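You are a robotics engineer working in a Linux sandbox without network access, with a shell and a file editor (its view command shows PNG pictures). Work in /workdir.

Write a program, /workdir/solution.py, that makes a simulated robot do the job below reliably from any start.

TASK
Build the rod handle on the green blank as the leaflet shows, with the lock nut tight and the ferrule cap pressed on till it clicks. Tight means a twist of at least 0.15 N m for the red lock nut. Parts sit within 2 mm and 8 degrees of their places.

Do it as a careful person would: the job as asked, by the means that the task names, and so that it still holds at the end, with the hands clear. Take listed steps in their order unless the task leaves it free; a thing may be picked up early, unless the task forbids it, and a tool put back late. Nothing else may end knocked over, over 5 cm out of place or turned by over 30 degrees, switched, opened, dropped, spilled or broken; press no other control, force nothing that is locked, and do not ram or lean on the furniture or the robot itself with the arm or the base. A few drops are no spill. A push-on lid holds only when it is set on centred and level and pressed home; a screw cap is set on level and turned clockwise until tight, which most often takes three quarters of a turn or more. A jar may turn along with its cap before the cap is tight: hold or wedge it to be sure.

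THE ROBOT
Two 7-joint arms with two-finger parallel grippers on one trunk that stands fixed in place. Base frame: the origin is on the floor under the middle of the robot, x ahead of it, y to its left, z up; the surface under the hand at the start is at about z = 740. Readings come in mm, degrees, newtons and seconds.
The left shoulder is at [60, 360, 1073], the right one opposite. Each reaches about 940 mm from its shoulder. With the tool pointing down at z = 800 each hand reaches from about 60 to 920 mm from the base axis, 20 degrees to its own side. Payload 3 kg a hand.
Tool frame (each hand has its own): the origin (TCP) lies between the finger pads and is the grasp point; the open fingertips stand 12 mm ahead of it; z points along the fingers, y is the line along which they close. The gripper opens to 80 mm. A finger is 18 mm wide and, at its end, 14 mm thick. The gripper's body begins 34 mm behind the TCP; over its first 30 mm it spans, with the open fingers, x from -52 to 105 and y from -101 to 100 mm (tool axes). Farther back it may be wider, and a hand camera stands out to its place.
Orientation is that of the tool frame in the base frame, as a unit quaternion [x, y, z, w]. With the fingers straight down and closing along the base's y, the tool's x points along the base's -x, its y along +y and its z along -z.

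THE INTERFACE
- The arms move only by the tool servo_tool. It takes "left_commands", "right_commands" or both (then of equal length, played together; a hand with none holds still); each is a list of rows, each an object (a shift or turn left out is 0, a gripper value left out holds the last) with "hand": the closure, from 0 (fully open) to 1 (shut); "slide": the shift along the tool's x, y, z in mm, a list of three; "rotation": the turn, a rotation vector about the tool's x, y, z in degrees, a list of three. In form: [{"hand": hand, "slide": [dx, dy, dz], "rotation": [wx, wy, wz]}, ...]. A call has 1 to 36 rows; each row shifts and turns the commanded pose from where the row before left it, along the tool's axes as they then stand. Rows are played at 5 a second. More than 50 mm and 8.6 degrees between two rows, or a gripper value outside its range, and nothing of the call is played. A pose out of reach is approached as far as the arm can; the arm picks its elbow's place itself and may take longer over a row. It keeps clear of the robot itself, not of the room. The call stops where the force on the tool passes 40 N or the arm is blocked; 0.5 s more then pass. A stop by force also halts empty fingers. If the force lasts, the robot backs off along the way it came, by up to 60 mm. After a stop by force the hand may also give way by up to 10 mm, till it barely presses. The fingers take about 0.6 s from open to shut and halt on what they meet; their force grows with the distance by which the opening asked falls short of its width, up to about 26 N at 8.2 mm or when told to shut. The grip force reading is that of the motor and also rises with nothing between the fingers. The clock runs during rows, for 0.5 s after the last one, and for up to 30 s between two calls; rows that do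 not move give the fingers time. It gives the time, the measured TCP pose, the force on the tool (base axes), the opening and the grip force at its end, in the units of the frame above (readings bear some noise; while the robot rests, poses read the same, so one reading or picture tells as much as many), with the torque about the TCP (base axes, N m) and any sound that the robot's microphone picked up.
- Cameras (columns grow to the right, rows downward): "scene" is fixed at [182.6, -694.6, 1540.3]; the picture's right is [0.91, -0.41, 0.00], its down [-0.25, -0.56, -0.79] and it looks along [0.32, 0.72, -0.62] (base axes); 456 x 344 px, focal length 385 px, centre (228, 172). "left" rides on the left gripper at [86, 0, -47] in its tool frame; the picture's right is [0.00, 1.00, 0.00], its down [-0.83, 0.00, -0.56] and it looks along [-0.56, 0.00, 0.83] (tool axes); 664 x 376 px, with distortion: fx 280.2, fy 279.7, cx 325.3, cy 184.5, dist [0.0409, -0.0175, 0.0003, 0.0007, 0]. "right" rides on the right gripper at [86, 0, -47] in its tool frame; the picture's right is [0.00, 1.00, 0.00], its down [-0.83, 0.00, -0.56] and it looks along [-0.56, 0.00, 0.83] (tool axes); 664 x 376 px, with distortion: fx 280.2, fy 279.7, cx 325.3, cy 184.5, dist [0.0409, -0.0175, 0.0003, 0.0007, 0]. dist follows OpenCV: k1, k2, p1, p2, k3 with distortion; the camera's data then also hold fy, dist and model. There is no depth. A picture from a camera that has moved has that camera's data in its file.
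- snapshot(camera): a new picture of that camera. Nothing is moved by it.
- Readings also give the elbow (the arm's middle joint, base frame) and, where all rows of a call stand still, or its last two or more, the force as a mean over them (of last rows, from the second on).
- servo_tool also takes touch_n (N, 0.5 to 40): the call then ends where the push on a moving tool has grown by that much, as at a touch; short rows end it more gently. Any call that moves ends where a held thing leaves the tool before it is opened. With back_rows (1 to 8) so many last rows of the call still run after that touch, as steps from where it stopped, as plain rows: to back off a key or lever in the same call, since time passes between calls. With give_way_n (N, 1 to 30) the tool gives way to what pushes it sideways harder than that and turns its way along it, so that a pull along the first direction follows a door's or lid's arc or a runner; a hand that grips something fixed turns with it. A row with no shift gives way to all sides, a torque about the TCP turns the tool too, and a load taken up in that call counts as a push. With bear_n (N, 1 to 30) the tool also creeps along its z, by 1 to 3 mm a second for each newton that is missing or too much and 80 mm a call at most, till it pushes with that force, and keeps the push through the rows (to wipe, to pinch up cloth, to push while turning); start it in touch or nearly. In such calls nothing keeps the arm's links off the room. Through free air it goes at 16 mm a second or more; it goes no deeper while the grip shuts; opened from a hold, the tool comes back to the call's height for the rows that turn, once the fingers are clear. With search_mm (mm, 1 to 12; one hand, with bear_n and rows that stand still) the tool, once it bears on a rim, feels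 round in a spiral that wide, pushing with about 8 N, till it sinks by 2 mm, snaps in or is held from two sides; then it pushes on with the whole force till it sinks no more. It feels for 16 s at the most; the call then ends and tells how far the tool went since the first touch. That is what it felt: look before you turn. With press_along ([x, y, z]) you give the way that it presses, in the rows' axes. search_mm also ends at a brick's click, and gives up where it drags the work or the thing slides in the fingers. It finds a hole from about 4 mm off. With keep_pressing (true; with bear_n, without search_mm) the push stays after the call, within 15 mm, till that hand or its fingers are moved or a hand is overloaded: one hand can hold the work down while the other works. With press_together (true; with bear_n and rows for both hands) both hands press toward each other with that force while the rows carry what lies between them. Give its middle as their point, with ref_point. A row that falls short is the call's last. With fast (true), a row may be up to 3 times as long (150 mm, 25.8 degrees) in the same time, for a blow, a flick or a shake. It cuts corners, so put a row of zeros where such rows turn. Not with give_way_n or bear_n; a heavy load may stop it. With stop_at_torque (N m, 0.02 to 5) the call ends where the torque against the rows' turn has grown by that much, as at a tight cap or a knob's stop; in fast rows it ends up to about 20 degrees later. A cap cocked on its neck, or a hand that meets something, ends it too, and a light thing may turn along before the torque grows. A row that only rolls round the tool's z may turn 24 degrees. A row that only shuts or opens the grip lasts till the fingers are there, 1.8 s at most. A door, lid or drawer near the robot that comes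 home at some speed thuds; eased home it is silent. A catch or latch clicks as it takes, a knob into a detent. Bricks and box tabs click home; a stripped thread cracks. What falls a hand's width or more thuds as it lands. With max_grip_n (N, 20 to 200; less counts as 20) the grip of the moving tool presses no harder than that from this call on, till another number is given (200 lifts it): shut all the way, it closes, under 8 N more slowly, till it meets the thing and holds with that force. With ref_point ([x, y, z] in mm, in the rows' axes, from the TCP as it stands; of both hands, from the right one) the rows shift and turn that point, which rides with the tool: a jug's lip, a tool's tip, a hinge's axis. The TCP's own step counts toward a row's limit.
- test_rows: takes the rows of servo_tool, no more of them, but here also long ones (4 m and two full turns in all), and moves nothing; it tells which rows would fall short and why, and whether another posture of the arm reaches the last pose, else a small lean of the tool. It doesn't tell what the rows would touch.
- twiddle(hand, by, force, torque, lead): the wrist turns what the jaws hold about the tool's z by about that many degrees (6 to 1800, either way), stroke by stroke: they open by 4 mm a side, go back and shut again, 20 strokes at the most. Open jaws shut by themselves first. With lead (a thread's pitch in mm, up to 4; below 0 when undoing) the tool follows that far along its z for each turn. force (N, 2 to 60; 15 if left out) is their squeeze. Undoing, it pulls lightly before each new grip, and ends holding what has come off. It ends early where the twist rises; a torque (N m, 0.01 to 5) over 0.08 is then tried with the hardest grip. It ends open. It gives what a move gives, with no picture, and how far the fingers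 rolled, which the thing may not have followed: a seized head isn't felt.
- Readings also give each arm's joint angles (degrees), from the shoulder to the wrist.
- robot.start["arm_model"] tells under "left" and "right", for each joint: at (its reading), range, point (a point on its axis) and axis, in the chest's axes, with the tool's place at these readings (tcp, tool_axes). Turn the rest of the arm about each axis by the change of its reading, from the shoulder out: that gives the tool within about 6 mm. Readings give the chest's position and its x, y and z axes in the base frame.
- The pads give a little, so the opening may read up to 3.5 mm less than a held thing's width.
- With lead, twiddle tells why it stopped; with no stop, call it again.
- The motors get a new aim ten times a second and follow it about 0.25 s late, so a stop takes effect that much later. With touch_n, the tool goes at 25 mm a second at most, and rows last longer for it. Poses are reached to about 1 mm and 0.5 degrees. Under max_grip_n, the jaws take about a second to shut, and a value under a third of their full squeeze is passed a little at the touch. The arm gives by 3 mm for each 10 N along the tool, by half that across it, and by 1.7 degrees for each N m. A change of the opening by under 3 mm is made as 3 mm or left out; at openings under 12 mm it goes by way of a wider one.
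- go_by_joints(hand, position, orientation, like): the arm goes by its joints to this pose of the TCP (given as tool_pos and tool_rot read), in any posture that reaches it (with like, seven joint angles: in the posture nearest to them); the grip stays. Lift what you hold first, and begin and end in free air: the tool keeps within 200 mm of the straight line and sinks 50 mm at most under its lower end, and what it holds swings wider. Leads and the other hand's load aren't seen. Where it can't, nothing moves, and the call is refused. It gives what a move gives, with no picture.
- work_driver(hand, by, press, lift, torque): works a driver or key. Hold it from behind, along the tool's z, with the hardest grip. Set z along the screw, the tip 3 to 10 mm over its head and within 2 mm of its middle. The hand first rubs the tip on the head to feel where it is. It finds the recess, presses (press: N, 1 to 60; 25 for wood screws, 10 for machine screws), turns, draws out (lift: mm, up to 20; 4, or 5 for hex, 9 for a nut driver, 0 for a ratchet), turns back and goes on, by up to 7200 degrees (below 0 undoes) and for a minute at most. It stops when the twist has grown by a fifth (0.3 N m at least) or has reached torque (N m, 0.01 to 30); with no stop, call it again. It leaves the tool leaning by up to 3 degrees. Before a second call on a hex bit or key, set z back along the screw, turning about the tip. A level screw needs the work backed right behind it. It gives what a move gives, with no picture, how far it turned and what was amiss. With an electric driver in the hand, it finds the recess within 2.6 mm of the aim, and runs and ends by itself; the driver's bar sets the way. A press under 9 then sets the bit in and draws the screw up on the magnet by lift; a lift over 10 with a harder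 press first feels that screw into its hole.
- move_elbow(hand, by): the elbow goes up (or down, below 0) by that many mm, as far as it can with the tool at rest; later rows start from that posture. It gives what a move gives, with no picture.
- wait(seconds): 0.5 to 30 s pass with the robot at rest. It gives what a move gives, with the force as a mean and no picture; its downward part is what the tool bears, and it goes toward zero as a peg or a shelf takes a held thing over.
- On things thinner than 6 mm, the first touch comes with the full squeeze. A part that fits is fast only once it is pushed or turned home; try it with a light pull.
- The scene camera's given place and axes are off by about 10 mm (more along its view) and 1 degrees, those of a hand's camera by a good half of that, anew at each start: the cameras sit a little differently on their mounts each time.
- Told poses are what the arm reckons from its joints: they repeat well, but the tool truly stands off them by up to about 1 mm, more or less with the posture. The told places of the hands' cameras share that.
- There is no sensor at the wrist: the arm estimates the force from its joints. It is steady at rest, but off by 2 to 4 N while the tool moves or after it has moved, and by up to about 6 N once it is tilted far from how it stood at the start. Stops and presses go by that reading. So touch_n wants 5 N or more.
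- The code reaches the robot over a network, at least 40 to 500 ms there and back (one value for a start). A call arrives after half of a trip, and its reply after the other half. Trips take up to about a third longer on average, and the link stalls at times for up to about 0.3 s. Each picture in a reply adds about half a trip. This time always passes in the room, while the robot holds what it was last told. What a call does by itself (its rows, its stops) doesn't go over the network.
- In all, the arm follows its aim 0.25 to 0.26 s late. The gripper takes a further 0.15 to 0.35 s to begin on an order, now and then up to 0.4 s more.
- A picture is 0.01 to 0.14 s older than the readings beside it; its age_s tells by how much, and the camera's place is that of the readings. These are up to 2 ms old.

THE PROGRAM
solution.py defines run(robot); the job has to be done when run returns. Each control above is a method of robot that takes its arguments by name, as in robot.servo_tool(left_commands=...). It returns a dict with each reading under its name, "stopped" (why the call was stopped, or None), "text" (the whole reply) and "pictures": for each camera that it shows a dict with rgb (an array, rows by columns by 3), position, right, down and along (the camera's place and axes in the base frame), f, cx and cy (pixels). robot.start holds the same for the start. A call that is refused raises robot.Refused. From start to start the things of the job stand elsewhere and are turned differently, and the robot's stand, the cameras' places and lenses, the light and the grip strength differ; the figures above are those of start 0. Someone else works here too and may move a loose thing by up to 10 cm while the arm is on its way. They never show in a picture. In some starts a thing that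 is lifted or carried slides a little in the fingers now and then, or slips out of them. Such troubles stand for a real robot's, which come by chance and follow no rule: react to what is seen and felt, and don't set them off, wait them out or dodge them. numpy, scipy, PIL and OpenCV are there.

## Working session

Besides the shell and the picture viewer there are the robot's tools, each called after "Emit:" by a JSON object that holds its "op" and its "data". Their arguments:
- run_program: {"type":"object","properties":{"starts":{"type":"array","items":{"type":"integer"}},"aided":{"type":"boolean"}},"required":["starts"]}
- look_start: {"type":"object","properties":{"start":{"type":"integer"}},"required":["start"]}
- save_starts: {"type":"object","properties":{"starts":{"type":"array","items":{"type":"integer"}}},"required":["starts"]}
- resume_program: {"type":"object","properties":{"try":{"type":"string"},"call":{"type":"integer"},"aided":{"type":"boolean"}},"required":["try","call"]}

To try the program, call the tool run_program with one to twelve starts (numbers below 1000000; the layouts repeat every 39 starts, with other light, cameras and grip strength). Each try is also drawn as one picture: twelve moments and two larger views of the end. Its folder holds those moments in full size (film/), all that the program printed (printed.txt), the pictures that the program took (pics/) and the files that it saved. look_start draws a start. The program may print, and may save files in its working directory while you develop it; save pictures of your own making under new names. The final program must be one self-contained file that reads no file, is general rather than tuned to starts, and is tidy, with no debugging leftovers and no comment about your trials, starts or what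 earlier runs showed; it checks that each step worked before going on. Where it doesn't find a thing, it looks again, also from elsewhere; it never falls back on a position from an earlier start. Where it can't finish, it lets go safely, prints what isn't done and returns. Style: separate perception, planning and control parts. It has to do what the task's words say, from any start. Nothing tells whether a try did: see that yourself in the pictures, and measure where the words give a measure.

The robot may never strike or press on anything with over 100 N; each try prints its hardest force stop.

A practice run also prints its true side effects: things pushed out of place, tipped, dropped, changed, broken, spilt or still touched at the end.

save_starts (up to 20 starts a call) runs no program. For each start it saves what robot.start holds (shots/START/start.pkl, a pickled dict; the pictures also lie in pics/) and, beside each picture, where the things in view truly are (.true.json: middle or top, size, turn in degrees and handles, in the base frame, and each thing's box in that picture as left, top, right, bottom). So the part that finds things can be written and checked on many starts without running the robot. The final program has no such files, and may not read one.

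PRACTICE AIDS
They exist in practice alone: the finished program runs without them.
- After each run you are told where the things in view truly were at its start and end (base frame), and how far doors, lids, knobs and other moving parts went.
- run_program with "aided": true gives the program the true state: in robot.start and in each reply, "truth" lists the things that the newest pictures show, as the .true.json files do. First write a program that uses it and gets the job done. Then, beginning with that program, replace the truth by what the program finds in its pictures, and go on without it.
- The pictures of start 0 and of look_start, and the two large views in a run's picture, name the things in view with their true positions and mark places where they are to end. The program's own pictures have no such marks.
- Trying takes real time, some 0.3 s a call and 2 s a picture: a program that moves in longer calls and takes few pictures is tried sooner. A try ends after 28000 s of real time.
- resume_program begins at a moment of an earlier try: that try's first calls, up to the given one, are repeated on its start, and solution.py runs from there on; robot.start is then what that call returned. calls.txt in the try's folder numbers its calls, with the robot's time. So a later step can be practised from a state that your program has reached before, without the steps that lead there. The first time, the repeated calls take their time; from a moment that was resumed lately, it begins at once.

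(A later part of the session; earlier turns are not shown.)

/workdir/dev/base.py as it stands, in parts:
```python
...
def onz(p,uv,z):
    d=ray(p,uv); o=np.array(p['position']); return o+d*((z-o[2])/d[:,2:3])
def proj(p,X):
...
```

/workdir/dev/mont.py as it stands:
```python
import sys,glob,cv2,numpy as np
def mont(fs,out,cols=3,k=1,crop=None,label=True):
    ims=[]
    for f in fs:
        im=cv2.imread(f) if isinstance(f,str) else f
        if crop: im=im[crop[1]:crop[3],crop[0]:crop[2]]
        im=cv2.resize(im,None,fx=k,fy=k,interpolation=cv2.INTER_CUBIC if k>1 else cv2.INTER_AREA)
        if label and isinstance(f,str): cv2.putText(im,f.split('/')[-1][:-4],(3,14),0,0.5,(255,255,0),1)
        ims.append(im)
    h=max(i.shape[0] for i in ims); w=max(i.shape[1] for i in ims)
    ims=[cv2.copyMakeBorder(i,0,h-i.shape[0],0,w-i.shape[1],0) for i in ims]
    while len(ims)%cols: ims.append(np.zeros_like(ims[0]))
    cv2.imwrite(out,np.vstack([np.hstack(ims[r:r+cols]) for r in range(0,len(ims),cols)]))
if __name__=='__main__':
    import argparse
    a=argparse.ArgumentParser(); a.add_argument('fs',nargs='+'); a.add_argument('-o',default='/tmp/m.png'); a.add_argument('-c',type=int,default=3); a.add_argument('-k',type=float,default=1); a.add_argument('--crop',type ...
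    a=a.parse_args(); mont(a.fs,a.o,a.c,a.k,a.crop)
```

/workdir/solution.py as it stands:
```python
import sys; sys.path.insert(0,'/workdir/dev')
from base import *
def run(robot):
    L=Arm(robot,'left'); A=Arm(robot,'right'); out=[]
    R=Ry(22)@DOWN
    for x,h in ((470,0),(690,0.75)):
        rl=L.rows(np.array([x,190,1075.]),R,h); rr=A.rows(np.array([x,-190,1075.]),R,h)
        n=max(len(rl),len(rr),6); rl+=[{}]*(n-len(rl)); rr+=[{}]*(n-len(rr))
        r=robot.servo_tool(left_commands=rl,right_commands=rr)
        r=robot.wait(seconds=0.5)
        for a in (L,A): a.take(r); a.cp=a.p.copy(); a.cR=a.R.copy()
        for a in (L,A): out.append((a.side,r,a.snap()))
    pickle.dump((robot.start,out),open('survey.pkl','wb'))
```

View /tmp/m.png

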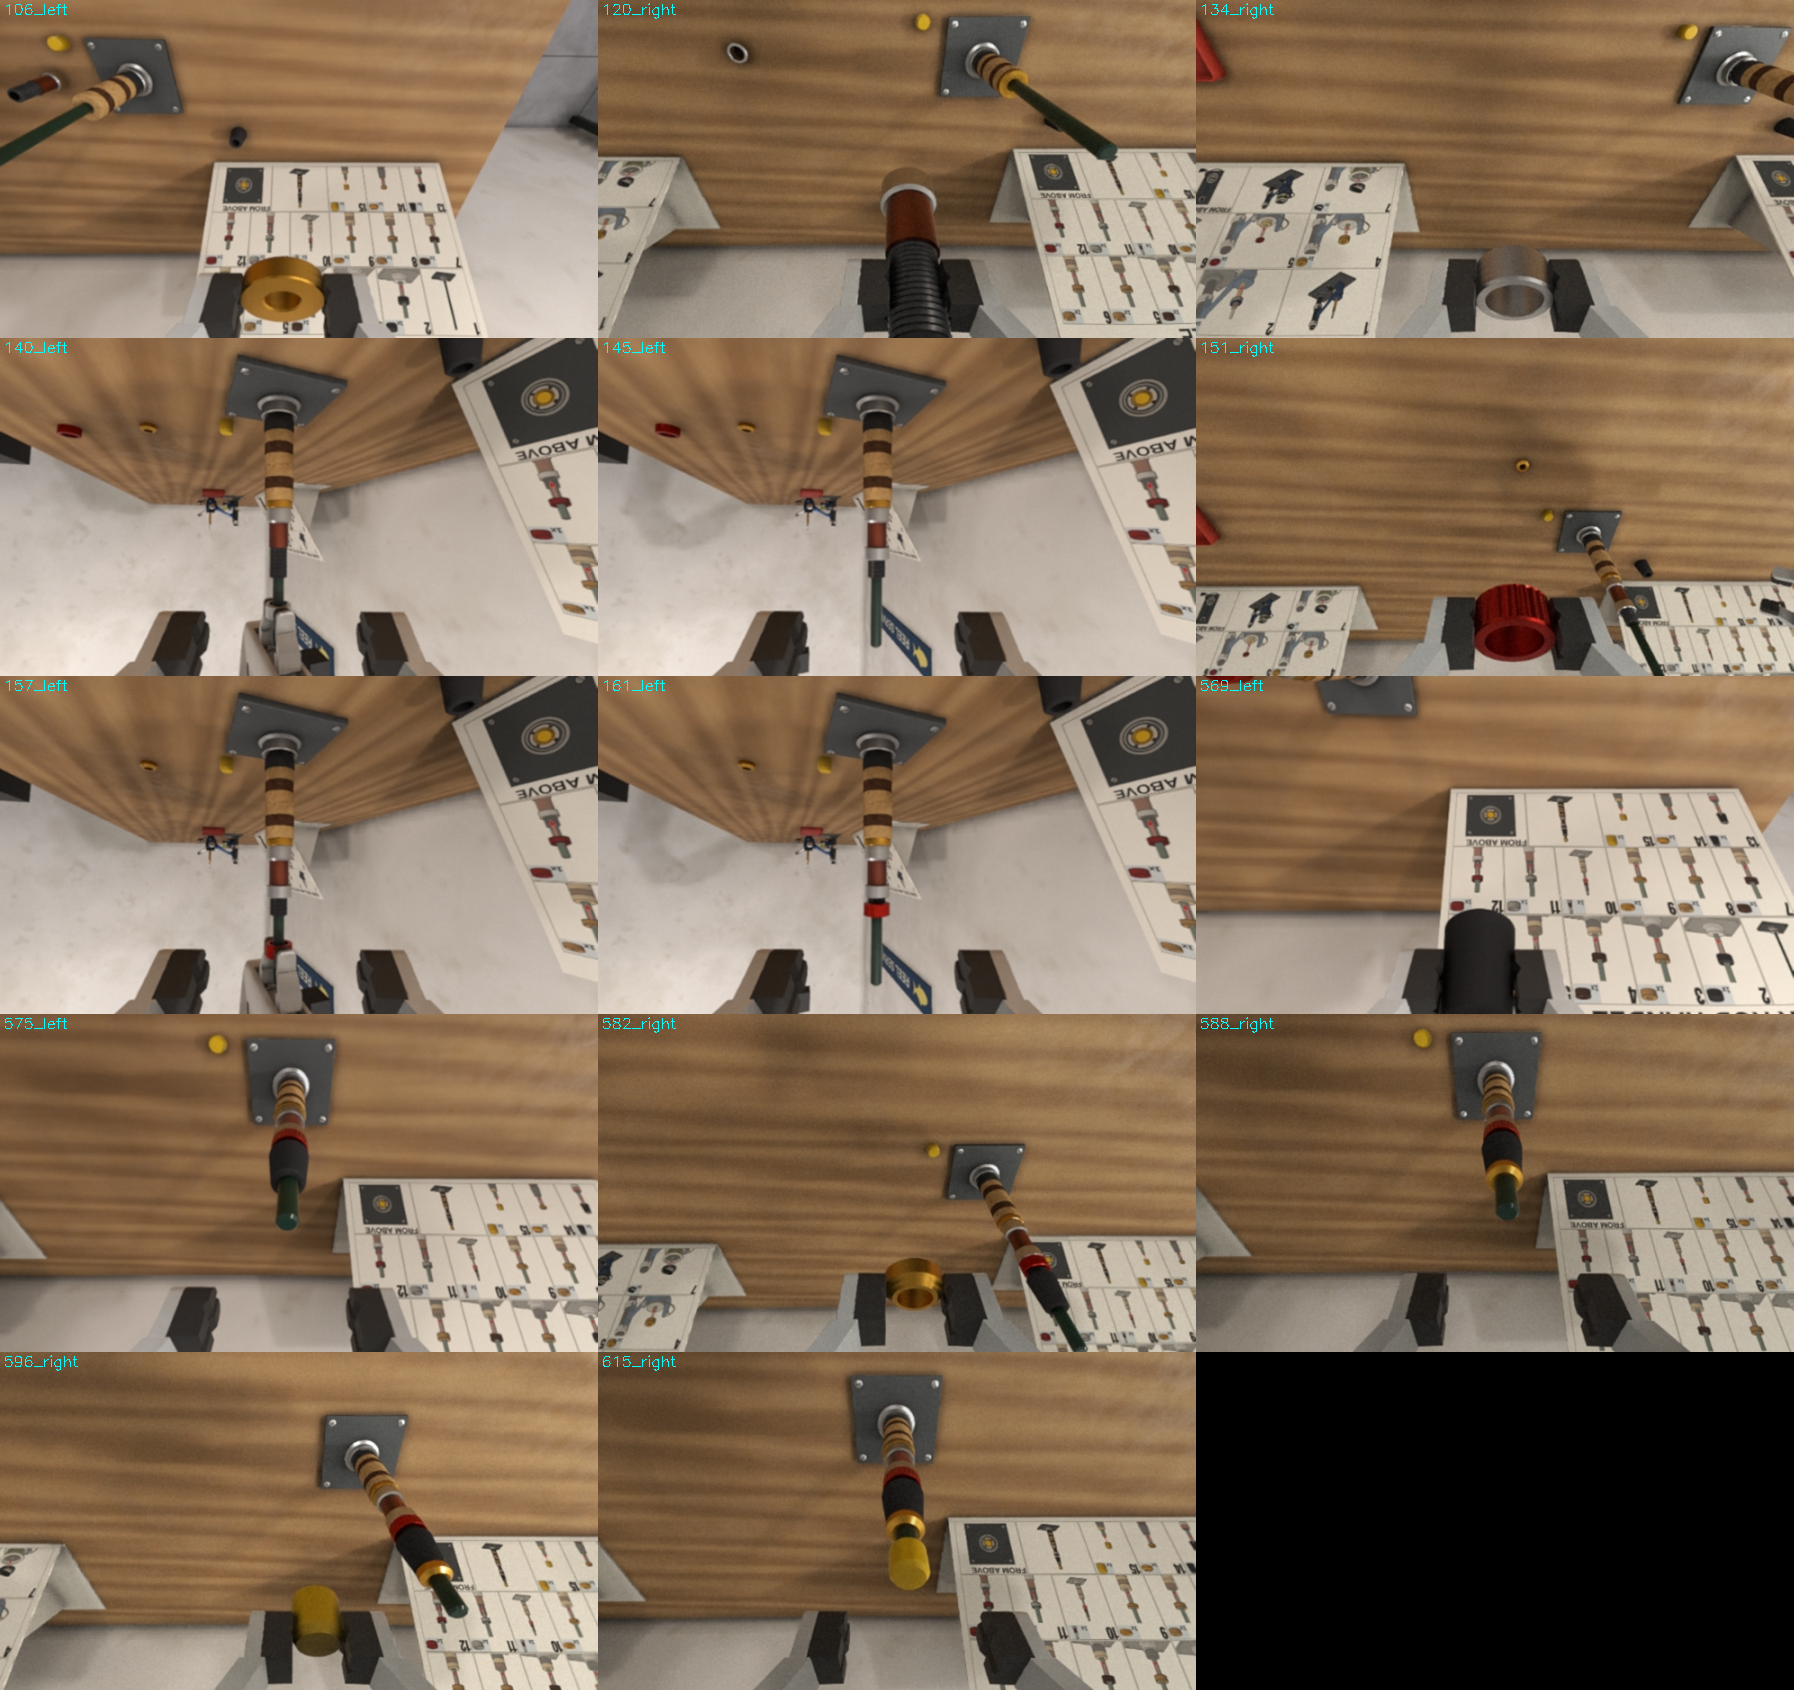

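```bash
mkdir -p /workdir/src && cd /workdir
cat > src/a_head.py <<'E'
"""Builds the rod handle of the leaflet on the green blank.

Lengths are in mm and angles in degrees; places are in the robot's base frame unless noted.
"""
from collections import namedtuple
from dataclasses import dataclass, field

import cv2
import numpy as np
from scipy.optimize import linear_sum_assignment
from scipy.spatial.transform import Rotation

# ======================================================================================
# Geometry
# ======================================================================================

UP = np.array([0.0, 0.0, 1.0])
FINGERS_DOWN = np.diag([-1.0, 1.0, -1.0])
TABLE_Z = 740.0


def unit(v):
    v = np.asarray(v, float)
    return v / np.maximum(np.linalg.norm(v, axis=-1, keepdims=True), 1e-9)


def turn(vector):
    """The rotation matrix of a rotation vector in degrees."""
    return cv2.Rodrigues(np.radians(np.asarray(vector, float)))[0]


def turn_vector(matrix):
    return np.degrees(Rotation.from_matrix(matrix).as_rotvec())


def tool_axes(yaw, tilt=0.0):
    """Fingers down, then tilted about the closing line (below 0: camera low), then yawed."""
    return turn([0, 0, yaw]) @ turn([0, tilt, 0]) @ FINGERS_DOWN


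def axes_along(axis):
    """A rotation that takes z to the given direction by the shortest way."""
    cross = np.cross(UP, axis)
    angle = np.degrees(np.arctan2(np.linalg.norm(cross), axis[2]))
    return turn(angle * (unit(cross) if np.linalg.norm(cross) > 1e-6 else np.array([1.0, 0, 0])))


class Pose(namedtuple("Pose", "p R")):
    """A place and an orientation."""

    def apply(self, points):
        return np.asarray(points, float) @ self.R.T + self.p

    def local(self, points):
        return (np.asarray(points, float) - self.p) @ self.R

    def times(self, other):
        return Pose(self.apply(other.p), self.R @ other.R)

    def inverse(self):
        return Pose(-self.p @ self.R, self.R.T)

    def shifted(self, shift):
        return Pose(self.p + shift, self.R)

    def toward(self, other, share):
        return Pose(self.p + share * (other.p - self.p), self.R @ turn(share * turn_vector(self.R.T @ other.R)))

    def distance(self, other):
        """How far the other pose is shifted and turned."""
        return np.linalg.norm(other.p - self.p), np.linalg.norm(turn_vector(self.R.T @ other.R))


def standing(x, y, z, yaw=0.0):
    return Pose(np.array([x, y, z], float), turn([0, 0, yaw]))
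E
cat > dev/build.py <<'E'
import glob,sys
parts=sorted(glob.glob('/workdir/src/[a-y]_*.py'))
main=sys.argv[1:] 
txt='\n\n'.join(open(p).read().rstrip('\n')+'\n' for p in parts)
open('/workdir/dev/lib.py','w').write(txt)
if main and main[0]=='lib': sys.exit()
for m in main: txt+='\n\n'+open(m).read()
open('/workdir/solution.py','w').write(txt)
print(len(txt.splitlines()),'lines')
E
python3 - <<'E'
import cv2
im=cv2.imread('/workdir/runs/012_start0/pics/009_right.png')[50:180,420:560]
im2=cv2.imread('/workdir/runs/006_start0/pics/145_left.png')[0:130,240:400]
im3=cv2.imread('/workdir/runs/006_start0/pics/145_left.png')[230:360,240:400]
im4=cv2.imread('/workdir/runs/010_start0/pics/575_left.png')[120:250,250:400]
import numpy as np
cv2.imwrite('/tmp/m.png',cv2.resize(np.hstack([im,im2,im3,im4]),None,fx=3,fy=3,interpolation=cv2.INTER_CUBIC))
E
```

```text
(no output)
```

View /tmp/m.png

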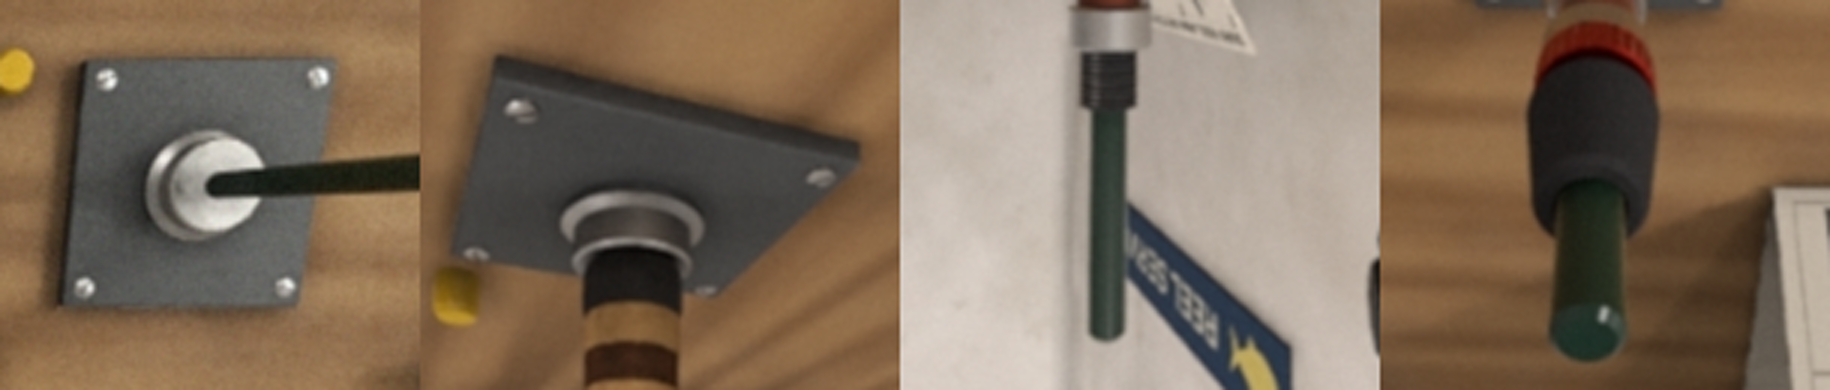

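```bash
cd /workdir && cat > src/b_shapes.py <<'E'
# ======================================================================================
# The things of the job
# ======================================================================================


@dataclass(frozen=True)
class Turned:
    """A turned shape: (height, radius) from its foot up, and the radius of its bore."""
    profile: tuple
    bore: float = 0.0
    blind: bool = False

    @property
    def height(self):
        return self.profile[-1][0]

    @property
    def radius(self):
        return max(r for _, r in self.profile)

    def radius_at(self, z):
        return np.interp(z, *zip(*self.profile))

    def hides(self, points, eye):
        """Which points the shape hides from the eye (all in the shape's own frame)."""
        steps = np.geomspace(0.8, 1.3 * max(self.height, 2 * self.radius), 24)
        path = points[:, None] + steps[:, None] * unit(eye - points)[:, None]
        r, z = np.hypot(path[..., 0], path[..., 1]), path[..., 2]
        hollow = 0.0 if self.blind else self.bore + 0.1
        return ((z > 0.05) & (z < self.height - 0.05) & (r >= hollow) & (r < self.radius_at(z) - 0.1)).any(axis=1)

    def outline(self, eye, spacing=2.0):
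        """Points and directions of the edges that are seen from the eye."""
        circles = list(self.profile)
        if self.bore:
            circles += [(0.0, self.bore)] if self.blind else [(0.0, self.bore), (self.height, self.bore)]
        points, directions = [], []
        for z, r in circles:
            angle = np.linspace(0, 2 * np.pi, int(2 * np.pi * r / spacing), endpoint=False)
            cos, sin = np.cos(angle), np.sin(angle)
            points.append(np.c_[r * cos, r * sin, np.full_like(cos, z)])
            directions.append(np.c_[-sin, cos, 0 * cos])
        away, bearing = np.hypot(eye[0], eye[1]), np.arctan2(eye[1], eye[0])
        for (z0, r0), (z1, r1) in zip(self.profile, self.profile[1:]):
            if z1 - z0 < 3:
                continue
            grazing = (r0 + (r1 - r0) / (z1 - z0) * (eye[2] - z0)) / max(away, 1e-6)
            if abs(grazing) >= 1:
                continue
            seen_length = (z1 - z0) * away / np.hypot(away, eye[2] - z1)
            share = np.linspace(0, 1, int(seen_length / spacing) + 2)[1:-1, None]
            for angle in bearing + np.array([1, -1]) * np.arccos(grazing):
                low, high = (np.array([r * np.cos(angle), r * np.sin(angle), z]) for z, r in ((z0, r0), (z1, r1)))
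                points.append(low + share * (high - low))
                directions.append(0 * share + unit(high - low))
        points, directions = np.vstack(points), np.vstack(directions)
        seen = ~self.hides(points, eye)
        return points[seen], directions[seen]


class Plate:
    """The square plate that carries the blank."""
    half, height = 55.0, 8.0

    def outline(self, eye, spacing=3.0):
        along = np.arange(5 - self.half, self.half - 4, spacing)[:, None]
        points, directions = [], []
        for out in np.array([[1.0, 0, 0], [0, 1, 0], [-1, 0, 0], [0, -1, 0]]):
            direction = np.cross(UP, out)
            z = 0.0 if eye @ out > self.half else self.height
            points.append(self.half * out + along * direction + z * UP)
            directions.append(0 * along + direction)
        return np.vstack(points), np.vstack(directions)


@dataclass(frozen=True)
class BareBlank:
    """The blank from some height over the table up to its tip."""
    start: float

    def outline(self, eye):
        length = BLANK_HEIGHT - self.start
        rod = Turned(((0, BLANK_RADIUS), (length - 1.5, BLANK_RADIUS), (length, BLANK_RADIUS - 1.5)))
        points, directions = rod.outline(eye - self.start * UP, spacing=1.5)
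        keep = points[:, 2] > 1
        return points[keep] + self.start * UP, directions[keep]


PLATE = Plate()
BLANK_HEIGHT, BLANK_RADIUS, CHUCK_HEIGHT = 270.0, 6.0, 26.0
E
cat > src/c_view.py <<'E'
# ======================================================================================
# Perception: pictures and edges
# ======================================================================================

AS_TOLD = Pose(np.zeros(3), np.eye(3))


class View:
    """A hand camera's picture with the camera's pose and the fingers that stand in it."""

    def __init__(self, picture, tool, opening, mount=AS_TOLD):
        axes = np.array([picture["right"], picture["down"], picture["along"]], float).T
        self.told = Pose(np.array(picture["position"], float), Rotation.from_matrix(axes).as_matrix())
        self.pose, self.tool, self.opening = self.told.times(mount), tool, opening
        self.focal = np.array([picture["f"], picture.get("fy", picture["f"])], float)
        self.centre = np.array([picture["cx"], picture["cy"]], float)
        self.dist = np.array(picture.get("dist", np.zeros(5)), float)
        self.image = cv2.GaussianBlur(np.asarray(picture["rgb"], np.float32), (0, 0), 0.6)
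        self.size = np.array(self.image.shape[1::-1])
        level = cv2.GaussianBlur(self.image.mean(axis=2), (0, 0), 2.0)[..., None] + 30
        self.slope = [cv2.Sobel(self.image, cv2.CV_32F, *d, scale=1 / 8) / level for d in ((1, 0), (0, 1))]

    def pixels(self, in_camera):
        depth = in_camera[..., 2]
        x, y = (np.clip(in_camera[..., i] / np.maximum(depth, 1e-3), -2, 2) for i in (0, 1))
        k1, k2, p1, p2, k3 = self.dist
        r2 = x * x + y * y
        scale = 1 + np.minimum(r2, 3) * (k1 + np.minimum(r2, 3) * (k2 + np.minimum(r2, 3) * k3))
        bent = np.stack([x * scale + 2 * p1 * x * y + p2 * (r2 + 2 * x * x),
                         y * scale + p1 * (r2 + 2 * y * y) + 2 * p2 * x * y], axis=-1)
        return bent * self.focal + self.centre

    def project(self, points):
        return self.pixels(self.pose.local(points))

    def sees(self, points, margin=0.3):
        """Which points are in the picture and not behind the fingers, these grown by the margin."""
        uv = self.project(points)
        seen = ((uv > 2) & (uv < self.size - 3)).all(axis=-1)
        eye, ends = self.tool.local(self.pose.p), self.tool.local(points)
        rays = np.where(np.abs(ends - eye) < 1e-6, 1e-6, ends - eye)
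        for side in (1, -1):
            for thick, front in ((14.0, 12.0), (26.0, -4.0)):
                corners = np.array([[-9 - margin, side * (self.opening / 2 - margin), -40],
                                    [9 + margin, side * (self.opening / 2 + thick + margin), front + margin]])
                a, b = (corners[0] - eye) / rays, (corners[1] - eye) / rays
                enter, leave = np.minimum(a, b).max(axis=-1), np.maximum(a, b).min(axis=-1)
                seen &= ~((enter < leave) & (enter < 1))
        return seen

    def sample(self, uv, image=None):
        flat = np.asarray(uv, np.float32).reshape(-1, uv.shape[-2], 2)
        values = cv2.remap(self.image if image is None else image, flat, None, cv2.INTER_LINEAR,
                           borderMode=cv2.BORDER_REPLICATE)
        return values.reshape(uv.shape[:-1] + (-1,))

    def colours(self, points):
        return self.sample(self.project(points))

    def contrast(self, uv, normals):
        """How steeply the colour changes along the normals, as a share of the brightness."""
        change = sum(self.sample(uv, slope) * normals[..., i, None] for i, slope in enumerate(self.slope))
        return np.linalg.norm(change, axis=-1)

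    def trace(self, in_camera, directions):
        """The pixels of outline points, and the outline's normals there."""
        uv = self.pixels(in_camera)
        along = unit(self.pixels(in_camera + 0.1 * directions) - uv)
        return uv, along[:, ::-1] * [1, -1]

    def nearest_edges(self, uv, normals, reach):
        """How far along each normal the likeliest edge lies, and its contrast."""
        offsets = np.arange(-reach - 0.5, reach + 0.75, 0.5)
        line = uv[:, None] + offsets[:, None] * normals[:, None]
        along = (normals[:, ::-1] * [1, -1])[:, None]
        change = sum(self.sample(line + s * along, slope) * normals[:, None, i, None]
                     for i, slope in enumerate(self.slope) for s in (-1, 0, 1)) / 3
        level = cv2.blur(self.sample(line).mean(axis=2), (9, 1)) + 30
        contrast = np.linalg.norm(change, axis=-1)
        steep = contrast * level
        before, here, after = steep[:, :-2], steep[:, 1:-1], steep[:, 2:]
        merit = np.where((here >= before) & (here > after), np.sqrt(contrast[:, 1:-1]), 0)
        merit = merit * np.exp(-0.5 * (offsets[1:-1] / (0.7 * reach)) ** 2)
        rows, best = np.arange(len(uv)), merit.argmax(axis=1)
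        bend = np.minimum((before + after - 2 * here)[rows, best], -1e-6)
        fine = np.clip(0.25 * (before - after)[rows, best] / bend, -0.25, 0.25)
        return offsets[best + 1] + fine, np.where(merit[rows, best] > 0, contrast[rows, best + 1], 0)


EDGE_CONTRAST = 0.035


def edge_weight(contrast):
    return contrast ** 2 / (contrast ** 2 + EDGE_CONTRAST ** 2)


def seen_outline(view, shape, pose, margin=0.3):
    """The outline of a shape at a pose, as far as the view shows it."""
    points, directions = shape.outline(pose.local(view.pose.p))
    seen = view.sees(pose.apply(points), margin)
    return points[seen], directions[seen]


def outline_scores(view, shape, pose, shifts):
    """How well the shape's outline lies on edges of the picture, for each shift of the pose."""
    points, directions = seen_outline(view, shape, pose)
    if len(points) < 12:
        return np.zeros(len(shifts))
    some = slice(None, None, 1 + len(points) // 120)
    points, directions = pose.apply(points[some]), directions[some] @ pose.R.T
    _, normals = view.trace(view.pose.local(points), directions @ view.pose.R)
    uv = view.project(points + shifts[:, None])
    across, along = view.contrast(uv, normals), view.contrast(uv, normals[:, ::-1] * [1, -1])
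    return edge_weight(np.maximum(across - along, 0)).mean(axis=1)


def shift_grid(reach, step, first=(1, 0, 0), second=(0, 1, 0)):
    a, b = np.meshgrid(*2 * [np.arange(-reach, reach + step / 2, step)])
    return a.reshape(-1, 1) * first + b.reshape(-1, 1) * second


def fit_outlines(sightings, place, spread, reaches=(3.0, 2.0, 1.5), start=None):
    """Fits numbers so that outlines fall on the edges of pictures.

    sightings: (view, shape) pairs; place(numbers, view) gives the shape's pose in that camera's frame;
    spread: how far each number is expected from zero. Gives the numbers and, for each sighting, the
    share of its outline that lies on edges.
    """
    spread = np.asarray(spread, float)
    numbers = np.zeros(len(spread)) if start is None else np.array(start, float)
    support = np.zeros(len(sightings))
    for reach in reaches:
        marks = []
        for index, (view, shape) in enumerate(sightings):
            pose = place(numbers, view)
            points, directions = seen_outline(view, shape, view.pose.times(pose))
            if len(points) >= 8:
                uv, normals = view.trace(pose.apply(points), directions @ pose.R.T)
                offsets, contrast = view.nearest_edges(uv, normals, reach)
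                marks.append((index, view, points, uv + offsets[:, None] * normals, normals, edge_weight(contrast)))
        if not marks:
            break

        def misses(values):
            return [((view.pixels(place(values, view).apply(points)) - edges) * normals).sum(axis=1)
                    for _, view, points, edges, normals, _ in marks]

        miss = np.concatenate(misses(numbers))
        slopes = np.array([(np.concatenate(misses(numbers + step)) - miss) / 0.01
                           for step in 0.01 * np.eye(len(numbers))]).T
        change = np.zeros(len(numbers))
        for tolerance in np.geomspace(reach, max(0.25 * reach, 0.4), 5):
            weight = np.concatenate([mark[5] for mark in marks]) / (1 + ((miss + slopes @ change) / tolerance) ** 2) ** 2
            normal = slopes.T @ (weight[:, None] * slopes) + np.diag(spread ** -2.0)
            change = -np.linalg.solve(normal, slopes.T @ (weight * miss) + numbers / spread ** 2)
        numbers = numbers + change
        for mark, miss in zip(marks, misses(numbers)):
            support[mark[0]] = np.mean(mark[5] * np.exp(-0.5 * (miss / 0.6) ** 2))
    return numbers, support
E
cat > src/d_fixture.py <<'E'
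# ======================================================================================
# Perception: the plate, the blank and the cameras' mounts
# ======================================================================================

MAP_STEP = 2.0
MAP_X, MAP_Y = np.arange(220.0, 1000, MAP_STEP), np.arange(-720.0, 660, MAP_STEP)


def tones(rgb):
    """Brightness, red over green and green over blue, as logarithms."""
    r, g, b = np.moveaxis(np.log(np.asarray(rgb, np.float32) + 8), -1, 0)
    return np.stack([(r + g + b) / 3, r - g, g - b], axis=-1)


def map_place(row, column):
    return np.array([MAP_X[0] + row * MAP_STEP, MAP_Y[0] + column * MAP_STEP])


def table_map(view, height):
    """The view's tones laid out on a level plane, less those of the wood, and where it sees the plane."""
    points = np.stack(np.broadcast_arrays(MAP_X[:, None], MAP_Y[None, :], TABLE_Z + height), axis=-1)
    seen = view.sees(points, margin=6.0)
    found = tones(view.colours(points))
    warm = seen & (found[..., 1] + found[..., 2] > 0.4)
    return found - np.median(found[warm if warm.any() else seen], axis=0), seen


def ring_mean(values, inner, outer):
    span = np.arange(-int(outer / MAP_STEP), int(outer / MAP_STEP) + 1) * MAP_STEP
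    radius = np.hypot(span[:, None], span[None, :])
    ring = ((radius >= inner) & (radius <= outer)).astype(np.float32)
    return cv2.filter2D(values.astype(np.float32), -1, ring / ring.sum(), borderType=cv2.BORDER_CONSTANT)


def find_plate(view):
    """The plate's pose and how sure that is: a grey square with a bright middle and wood all round."""
    tone, seen = table_map(view, PLATE.height)
    paleness = -(tone[..., 1] + tone[..., 2])
    grey, wood = seen & (paleness > 0.4), seen & (np.abs(paleness) < 0.25)
    score = ring_mean(grey & (tone[..., 0] < 0.35), 30, 52) * ring_mean(wood, 82, 100) * ring_mean(grey, 0, 52)
    x, y = map_place(*np.unravel_index(score.argmax(), score.shape))
    shifts = shift_grid(12, 2.0)
    trials = [(outline_scores(view, PLATE, standing(x, y, TABLE_Z, yaw), shifts), yaw) for yaw in range(-45, 45, 3)]
    scores, yaw = max(trials, key=lambda trial: trial[0].max())
    x, y, _ = shifts[scores.argmax()] + (x, y, 0)

    def place(numbers):
        return standing(x + numbers[0], y + numbers[1], TABLE_Z + numbers[2], yaw + numbers[3])

    numbers, support = fit_outlines([(view, PLATE)], lambda n, v: v.pose.inverse().times(place(n)), [3, 3, 6, 3])
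    return place(numbers), min(score.max(), support[0])
E
python3 dev/build.py lib && cat > dev/util.py <<'E'
import sys,pickle,glob,json,time
sys.path.insert(0,'/workdir/dev')
from lib import *
from mont import mont
np.set_printoptions(precision=2,suppress=True,linewidth=200)
def toolpose(r,side): return Pose(np.array(r[side+'_tool_pos'],float),Rotation.from_quat(r[side+'_tool_rot']).as_matrix())
def mkview(side,r,pic,mount=AS_TOLD):
    v=View(pic,toolpose(r,side),r[side+'_width'],mount); v.side=side; v.rgb=pic['rgb']; return v
def truth(start):
    d={}
    T=json.load(open(f'/workdir/shots/{start%39}/pics/000_scene.true.json'))['things']
    return T
def draw(view,items,k=3,pad=15,box=None):
    """items: (shape,pose,colour)"""
    P=[view.project(pose.apply(seen_outline(view,sh,pose)[0])) for sh,pose,c in items]
    allp=np.vstack(P)
    if box is None:
        if len(allp)==0: return np.zeros((10,10,3),np.uint8)
        x0,y0=np.maximum(allp.min(0)-pad,0).astype(int); x1,y1=np.minimum(allp.max(0)+pad,view.size).astype(int)
    else: x0,y0,x1,y1=box
    im=cv2.resize(np.ascontiguousarray(view.rgb[y0:y1,x0:x1,::-1]),None,fx=k,fy=k,interpolation=cv2.INTER_CUBIC)
    for p,(sh,pose,c) in zip(P,items):
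        for u in p: cv2.circle(im,tuple(np.round(((u-[x0,y0]+0.5)*k-0.5)*16).astype(int)),12,c,-1,cv2.LINE_AA,4)
    return im
E
cat > /tmp/t1.py <<'E'
from util import *
for s in range(3):
    st,out=pickle.load(open(f'/workdir/runs/012_start{s}/survey.pkl','rb'))
    for side,r,pic in out:
        t=time.time(); v=mkview(side,r,pic); p,sc=find_plate(v); print(s,side,p.p,turn_vector(p.R)[2].round(1),round(float(sc),2),round(time.time()-t,2))
B=[]
for s in range(39):
    st=pickle.load(open(f'/workdir/shots/{s}/start.pkl','rb'))
    res=[find_plate(mkview(side,st,st['pictures'][side])) for side in('left','right')]
    p,sc=max(res,key=lambda a:a[1]); B.append([*p.p,turn_vector(p.R)[2],sc,min(r[1] for r in res)])
B=np.array(B); print(B[np.argsort(B[:,4])][:8]); g=B[B[:,4]>0.4]; print(len(g),g.min(0),g.max(0))
E
cd dev && python3 /tmp/t1.py 2>&1 | tail -30 || true; cd /workdir; PYTHONPATH=dev python3 /tmp/t1.py
```

```text
Traceback (most recent call last):
  File "/tmp/t1.py", line 1, in <module>
    from util import *
ModuleNotFoundError: No module named 'util'Traceback (most recent call last):
  File "/tmp/t1.py", line 1, in <module>
    from util import *
  File "/workdir/dev/util.py", line 3, in <module>
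    from lib import *
  File "/workdir/dev/lib.py", line 8, in <module>
    import cv2
ModuleNotFoundError: No module named 'cv2'
```

```bash
cd /workdir; echo $PYTHONPATH; cat > dev/py <<'E'
#!/bin/bash
PYTHONPATH=$PYTHONPATH:/workdir/dev exec python3 "$@"
E
chmod +x dev/py; dev/py /tmp/t1.py
```

```text
0 left [616.64  12.27 742.68] -0.2 0.16 0.38
0 right [545.04  28.05 740.11] -1.3 0.1 0.3
0 left [615.95  11.41 746.71] -0.2 0.72 0.28
0 right [613.17  27.2  741.97] -0.3 0.79 0.27
1 left [ 617.19 -187.46  740.57] -0.8 0.59 0.27
1 right [ 621.06 -182.17  742.02] 0.7 0.86 0.28
1 left [ 616.29 -183.59  741.43] -0.7 0.8 0.26
1 right [ 620.49 -184.5   742.61] 0.4 0.8 0.29
2 left [461.6  611.48 741.93] 0.4 0.31 0.3
2 right [ 299.77 -355.35  738.33] -2.0 0.11 0.31
2 left [664.6  -27.31 744.8 ] 0.3 0.6 0.28
2 right [665.   -32.6  736.36] 0.4 0.66 0.28
[[612.41  77.09 739.79   0.23   0.64   0.62]
 [711.41 -83.23 743.01  -0.72   0.7    0.67]
 [615.56 -82.62 733.83  -0.5    0.71   0.31]
 [706.93  71.98 740.74  -0.96   0.72   0.7 ]
 [655.35 -29.88 738.41  -0.87   0.73   0.64]
 [670.64  74.81 736.27  -0.09   0.73   0.73]
 [675.77  73.81 736.98  -0.08   0.74   0.68]
 [617.39 -75.98 737.47  -0.11   0.74   0.53]]
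39 [ 608.04 -236.45  733.83   -0.96    0.64    0.31] [717.77 122.17 745.93   0.78   0.91   0.84]
```

```bash
cd /workdir && cat > src/h_chain.py <<'E'
# ======================================================================================
# Planning: the arms' reach and bulk
# ======================================================================================

Posture = namedtuple("Posture", "points axes p R")


class Chain:
    """An arm's kinematics, for many postures at once."""

    def __init__(self, model, chest):
        self.home = np.array(model["at"], float)
        self.range = np.array(model["range"], float)
        self.points = chest.apply(model["point"])
        self.axes = unit(np.array(model["axis"], float) @ chest.R.T)
        self.tool = chest.times(Pose(np.array(model["tcp"], float), np.array(model["tool_axes"], float).T))
        self.shoulder = self.points[1]
        self.skew = np.array([np.cross(np.eye(3), axis) for axis in self.axes])

    def bearing(self, place):
        return np.degrees(np.arctan2(place[1] - self.shoulder[1], place[0] - self.shoulder[0]))

    def forward(self, joints):
        angle = np.radians(joints - self.home)[:, :, None, None]
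        turns = np.eye(3) + np.sin(angle) * self.skew + (1 - np.cos(angle)) * (self.skew @ self.skew)
        R, shift = np.broadcast_to(np.eye(3), (len(joints), 3, 3)), 0.0
        points, axes = np.empty((2, len(joints), 7, 3))
        for i in range(7):
            points[:, i], axes[:, i] = R @ self.points[i] + shift, R @ self.axes[i]
            R = R @ turns[:, i]
            shift = points[:, i] - R @ self.points[i]
        return Posture(points, axes, R @ self.tool.p + shift, R @ self.tool.R)

    def follow(self, joints, p, R, rounds=4, swivel=None):
        """The least change of the joints that brings the tool to the poses, and by how many mm it misses.

        With a swivel, the third joint is drawn toward that angle as far as the pose leaves it free.
        """
        lever = 300.0
        for remaining in range(rounds, -1, -1):
            now = self.forward(joints)
            miss = np.concatenate([(p - now.p) / lever, np.cross(now.R, R, axis=-2).sum(axis=-1) / 2], axis=1)
            if not remaining:
                return joints, lever * np.linalg.norm(miss, axis=1)
            rates = np.concatenate([np.cross(now.axes, now.p[:, None] - now.points) / lever, now.axes], axis=2)
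            wish = np.zeros_like(joints)
            if swivel is not None and remaining > 2:
                wish[:, 2] = np.clip(np.radians(swivel - joints[:, 2]), -0.3, 0.3)
            normal = rates.transpose(0, 2, 1) @ rates + 1e-3 * np.eye(6)
            wanted = miss - (wish[:, None] @ rates)[:, 0]
            step = wish + (rates @ np.linalg.solve(normal, wanted[..., None]))[..., 0]
            joints = joints + np.degrees(step / np.maximum(1, np.abs(step).max(axis=1, keepdims=True) / 0.35))

    def slack(self, joints):
        """How many degrees the joints keep from their ends and from a fully stretched elbow."""
        ends = np.minimum(joints - self.range[:, 0], self.range[:, 1] - joints).min(axis=1)
        return np.minimum(ends, joints[:, 3] - 34)
E
cat > src/m_arm.py <<'E'
# ======================================================================================
# Control: one arm
# ======================================================================================

FULL_OPENING = 80.0
ROWS_PER_CALL = 36


class Arm:
    """One arm: its newest readings, the pose it was last told, its camera and its moves."""

    def __init__(self, robot, side):
        self.robot, self.side = robot, side
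        start = robot.start
        chest = Pose(np.array(start["chest position"], float), np.array(start["chest axes"], float).T)
        self.chain = Chain(start["arm_model"][side], chest)
        self.mount = AS_TOLD
        self.read(start)
        self.aim = self.pose

    def read(self, reply):
        def value(name):
            return np.array(reply[f"{self.side}_{name}"], float)

        self.pose = Pose(value("tool_pos"), Rotation.from_quat(value("tool_rot")).as_matrix())
        self.joints, self.force, self.torque = value("joint angles"), value("ft_force"), value("torque")
        self.width = float(value("width"))

    def look(self):
        picture = self.robot.snapshot(camera=self.side)["pictures"][self.side]
        return View(picture, self.pose, self.width, self.mount)

    def steps(self, goals, step, angle):
        """The poses, one for each row, on the straight ways from the aim through the goals."""
        poses, last = [], self.aim
        for goal in goals:
            shift, turned = last.distance(goal)
            count = max(1, int(np.ceil(max(shift / step, turned / angle))))
            poses += [last.toward(goal, (i + 1) / count) for i in range(count)]
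            last = goal
        return poses

    def rows(self, poses, opening=None):
        rows = []
        for last, pose in zip([self.aim] + poses, poses):
            rows.append({"slide": last.local(pose.p).tolist(), "rotation": turn_vector(last.R.T @ pose.R).tolist()})
            if opening is not None:
                rows[-1]["hand"] = float(np.clip(1 - opening / FULL_OPENING, 0, 1))
        return rows

    def arrive(self, reply, goal, free):
        """Takes in a reply and says whether the rows were played to their end."""
        self.read(reply)
        shift, turned = self.pose.distance(goal)
        done = not reply["stopped"] and shift < (4 if free else 15) and turned < 3
        if not done:
            self.aim = self.pose
        else:
            self.aim = goal.toward(self.pose, 0.4) if free else goal
        return done

    def move(self, *goals, opening=None, step=45.0, angle=8.0, free=True, **stops):
        """Goes straight through the goals; free tells that the tool touches nothing at the end."""
        poses = self.steps(goals, step, angle)
        for first in range(0, len(poses), ROWS_PER_CALL):
            some = poses[first:first + ROWS_PER_CALL]
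            self.reply = self.robot.servo_tool(**{f"{self.side}_commands": self.rows(some, opening)}, **stops)
            if not self.arrive(self.reply, some[-1], free):
                return False
        return True

    def settle(self, goal, within=0.3):
        """Takes out what is left between the measured pose and the goal."""
        for _ in range(3):
            shift, turned = self.pose.distance(goal)
            if shift < within and turned < 0.4:
                return
            self.move(Pose(self.aim.p + goal.p - self.pose.p, goal.R @ self.pose.R.T @ self.aim.R))

    def go_by_joints(self, goal, like):
        try:
            self.reply = self.robot.go_by_joints(hand=self.side, position=goal.p.tolist(), like=list(map(float, like)),
                                                 orientation=Rotation.from_matrix(goal.R).as_quat().tolist())
        except self.robot.Refused:
            return False
        return self.arrive(self.reply, goal, True)


def move_together(arms, goals, opening=None):
    """Takes both arms straight to their goals in the same rows."""
    count = max(len(arm.steps([goal], 45.0, 8.0)) for arm, goal in zip(arms, goals))
    commands = {f"{arm.side}_commands": arm.rows([arm.aim.toward(goal, (i + 1) / count) for i in range(count)], opening)
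                for arm, goal in zip(arms, goals)}
    reply = arms[0].robot.servo_tool(**commands)
    return all([arm.arrive(reply, goal, True) for arm, goal in zip(arms, goals)])
E
cat > dev/main_collect.py <<'E'
def run(robot):
    import pickle
    log=[]; shots=[]
    class Spy:
        start=robot.start; Refused=robot.Refused
        def __getattr__(s,n):
            def f(**k):
                r=getattr(robot,n)(**k)
                if n=='snapshot': s.pic=r['pictures'][k['camera']]
                else: log.append((n,k,{a:b for a,b in r.items() if a not in('pictures','truth')}))
                return r
            return f
    spy=Spy(); arms=[Arm(spy,'left'),Arm(spy,'right')]
    def look(a,tag):
        v=a.look(); shots.append((tag,a.side,log[-1][2],spy.pic)); return v
    views=[]
    for x,o in ((470,80),(720,20)):
        move_together(arms,[Pose(np.array([x,y,1075.]),tool_axes(0,22)) for y in (190,-190)],o)
        views+=[look(a,'survey') for a in arms]
    plate,sc=max((find_plate(v) for v in views),key=lambda r:r[1])
    park=[Pose(np.array([420,y,1130.]),tool_axes(0)) for y in (430,-430)]
    move_together(arms,park,80)
    for a,pk in zip(arms,park):
        tip=plate.p+[0,0,0]; tip[2]=1050; b=a.chain.bearing(tip)
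        d=np.linalg.norm(tip[:2]-a.chain.shoulder[:2]); back=max(0,d-770)
        p=tip-back*np.array([np.cos(np.radians(b)),np.sin(np.radians(b)),0])
        s=1 if a.side=='left' else -1
        for i,dy in enumerate((-70,0,70)):
            g=Pose(p+UP*(0 if dy else 0),tool_axes(b+dy))
            ok=a.move(*([g.shifted(40*UP)] if i==0 else []),g)
            if not ok: print(a.side,dy,'short',a.reply['stopped'],a.pose.p,g.p)
            look(a,'cal')
        a.move(g.shifted(60*UP-30*unit(g.p-a.chain.shoulder)))
        q,miss=a.chain.follow(a.chain.home[None],pk.p[None],pk.R[None],12,swivel=0)
        if not a.go_by_joints(pk,q[0]): print('refused')
    pickle.dump((robot.start,shots,log),open('survey.pkl','wb'))
E
python3 dev/build.py dev/main_collect.py
```

```text
575 lines
```

Emit:
{"op": "run_program", "data": {"starts": [0,1]}}

```text
start 0: the program ran to its end; ended at 36 s after 23 calls; force stops 0; side effects: none; picture: runs/013_start0/film.png
truly, at the start (base frame, mm): rubber butt ring middle [424.0, -51.0, 749.0], turned -91.0 degrees; pale cork ring middle [451.0, 101.0, 746.0], turned 86.0 degrees; dark cork ring middle [563.0, 177.0, 746.0], turned 121.0 degrees; pale cork ring middle [702.0, -81.0, 746.0], turned 82.0 degrees; pale cork ring middle [510.0, 88.0, 746.0], turned 62.0 degrees; dark cork ring middle [670.0, 249.0, 746.0], turned 157.0 degrees; pale cork ring middle [502.0, 164.0, 746.0], turned 72.0 degrees; gold trim ring middle [592.0, 252.0, 744.0], turned 75.0 degrees; reel seat middle [619.0, -104.0, 777.0], turned 100.0 degrees; sliding hood middle [607.0, -332.0, 747.0], turned 135.0 degrees; tapered fore grip middle [708.0, 162.0, 757.0], turned -8.0 degrees; winding check middle [463.0, -126.0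, 744.0], turned -70.0 degrees; red lock nut middle [354.0, -178.0, 746.0], turned 3.0 degrees; yellow ferrule cap middle [567.0, -70.0, 749.0], turned 73.0 degrees
truly, at the end (base frame, mm): rubber butt ring middle [424.0, -51.0, 749.0], turned -91.0 degrees; pale cork ring middle [451.0, 101.0, 746.0], turned 86.0 degrees; dark cork ring middle [563.0, 177.0, 746.0], turned 121.0 degrees; pale cork ring middle [702.0, -81.0, 746.0], turned 82.0 degrees; pale cork ring middle [510.0, 88.0, 746.0], turned 62.0 degrees; dark cork ring middle [670.0, 249.0, 746.0], turned 157.0 degrees; pale cork ring middle [502.0, 164.0, 746.0], turned 72.0 degrees; gold trim ring middle [592.0, 252.0, 744.0], turned 75.0 degrees; reel seat middle [619.0, -104.0, 777.0], turned 100.0 degrees; sliding hood middle [607.0, -332.0, 747.0], turned 135.0 degrees; tapered fore grip middle [708.0, 162.0, 757.0], turned -8.0 degrees; winding check middle [463.0, -126.0, 744.0], turned -70.0 degrees; red lock nut middle [354.0, -178.0, 746.0], turned 3.0 degrees; yellow ferrule cap middle [567.0, -70.0, 749.0], turned 73.0 degrees

start 1: the program ran to its end; ended at 45 s after 23 calls; force stops 0; side effects: none; picture: runs/013_start1/film.png
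truly, at the start (base frame, mm): rubber butt ring middle [636.0, 23.0, 749.0], turned 65.0 degrees; pale cork ring middle [519.0, -95.0, 746.0], turned -16.0 degrees; dark cork ring middle [524.0, 29.0, 746.0], turned 153.0 degrees; pale cork ring middle [392.0, -11.0, 746.0], turned 25.0 degrees; pale cork ring middle [688.0, -50.0, 746.0], turned 78.0 degrees; dark cork ring middle [427.0, -142.0, 746.0], turned 30.0 degrees; pale cork ring middle [748.0, -166.0, 746.0], turned 55.0 degrees; gold trim ring middle [538.0, -247.0, 744.0], turned -148.0 degrees; reel seat middle [531.0, -356.0, 777.0], turned 107.0 degrees; sliding hood middle [611.0, -60.0, 747.0], turned 116.0 degrees; tapered fore grip middle [478.0, -442.0, 757.0], turned -155.0 degrees; winding check middle [698.0, -241.0, 744.0], turned 40.0 degrees; red lock nut middle [742.0, -83.0, 746.0], turned -178.0 degrees; yellow ferrule cap middle [561.0, -440.0, 749.0], turned 36.0 degrees
truly, at the end (base frame, mm): rubber butt ring middle [636.0, 23.0, 749.0], turned 65.0 degrees; pale cork ring middle [519.0, -95.0, 746.0], turned -16.0 degrees; dark cork ring middle [524.0, 29.0, 746.0], turned 153.0 degrees; pale cork ring middle [392.0, -11.0, 746.0], turned 25.0 degrees; pale cork ring middle [688.0, -50.0, 746.0], turned 78.0 degrees; dark cork ring middle [427.0, -142.0, 746.0], turned 30.0 degrees; pale cork ring middle [748.0, -166.0, 746.0], turned 55.0 degrees; gold trim ring middle [538.0, -247.0, 744.0], turned -148.0 degrees; reel seat middle [531.0, -356.0, 777.0], turned 107.0 degrees; sliding hood middle [611.0, -60.0, 747.0], turned 116.0 degrees; tapered fore grip middle [478.0, -442.0, 757.0], turned -155.0 degrees; winding check middle [698.0, -241.0, 744.0], turned 40.0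 degrees; red lock nut middle [742.0, -83.0, 746.0], turned -178.0 degrees; yellow ferrule cap middle [561.0, -440.0, 749.0], turned 36.0 degrees
```

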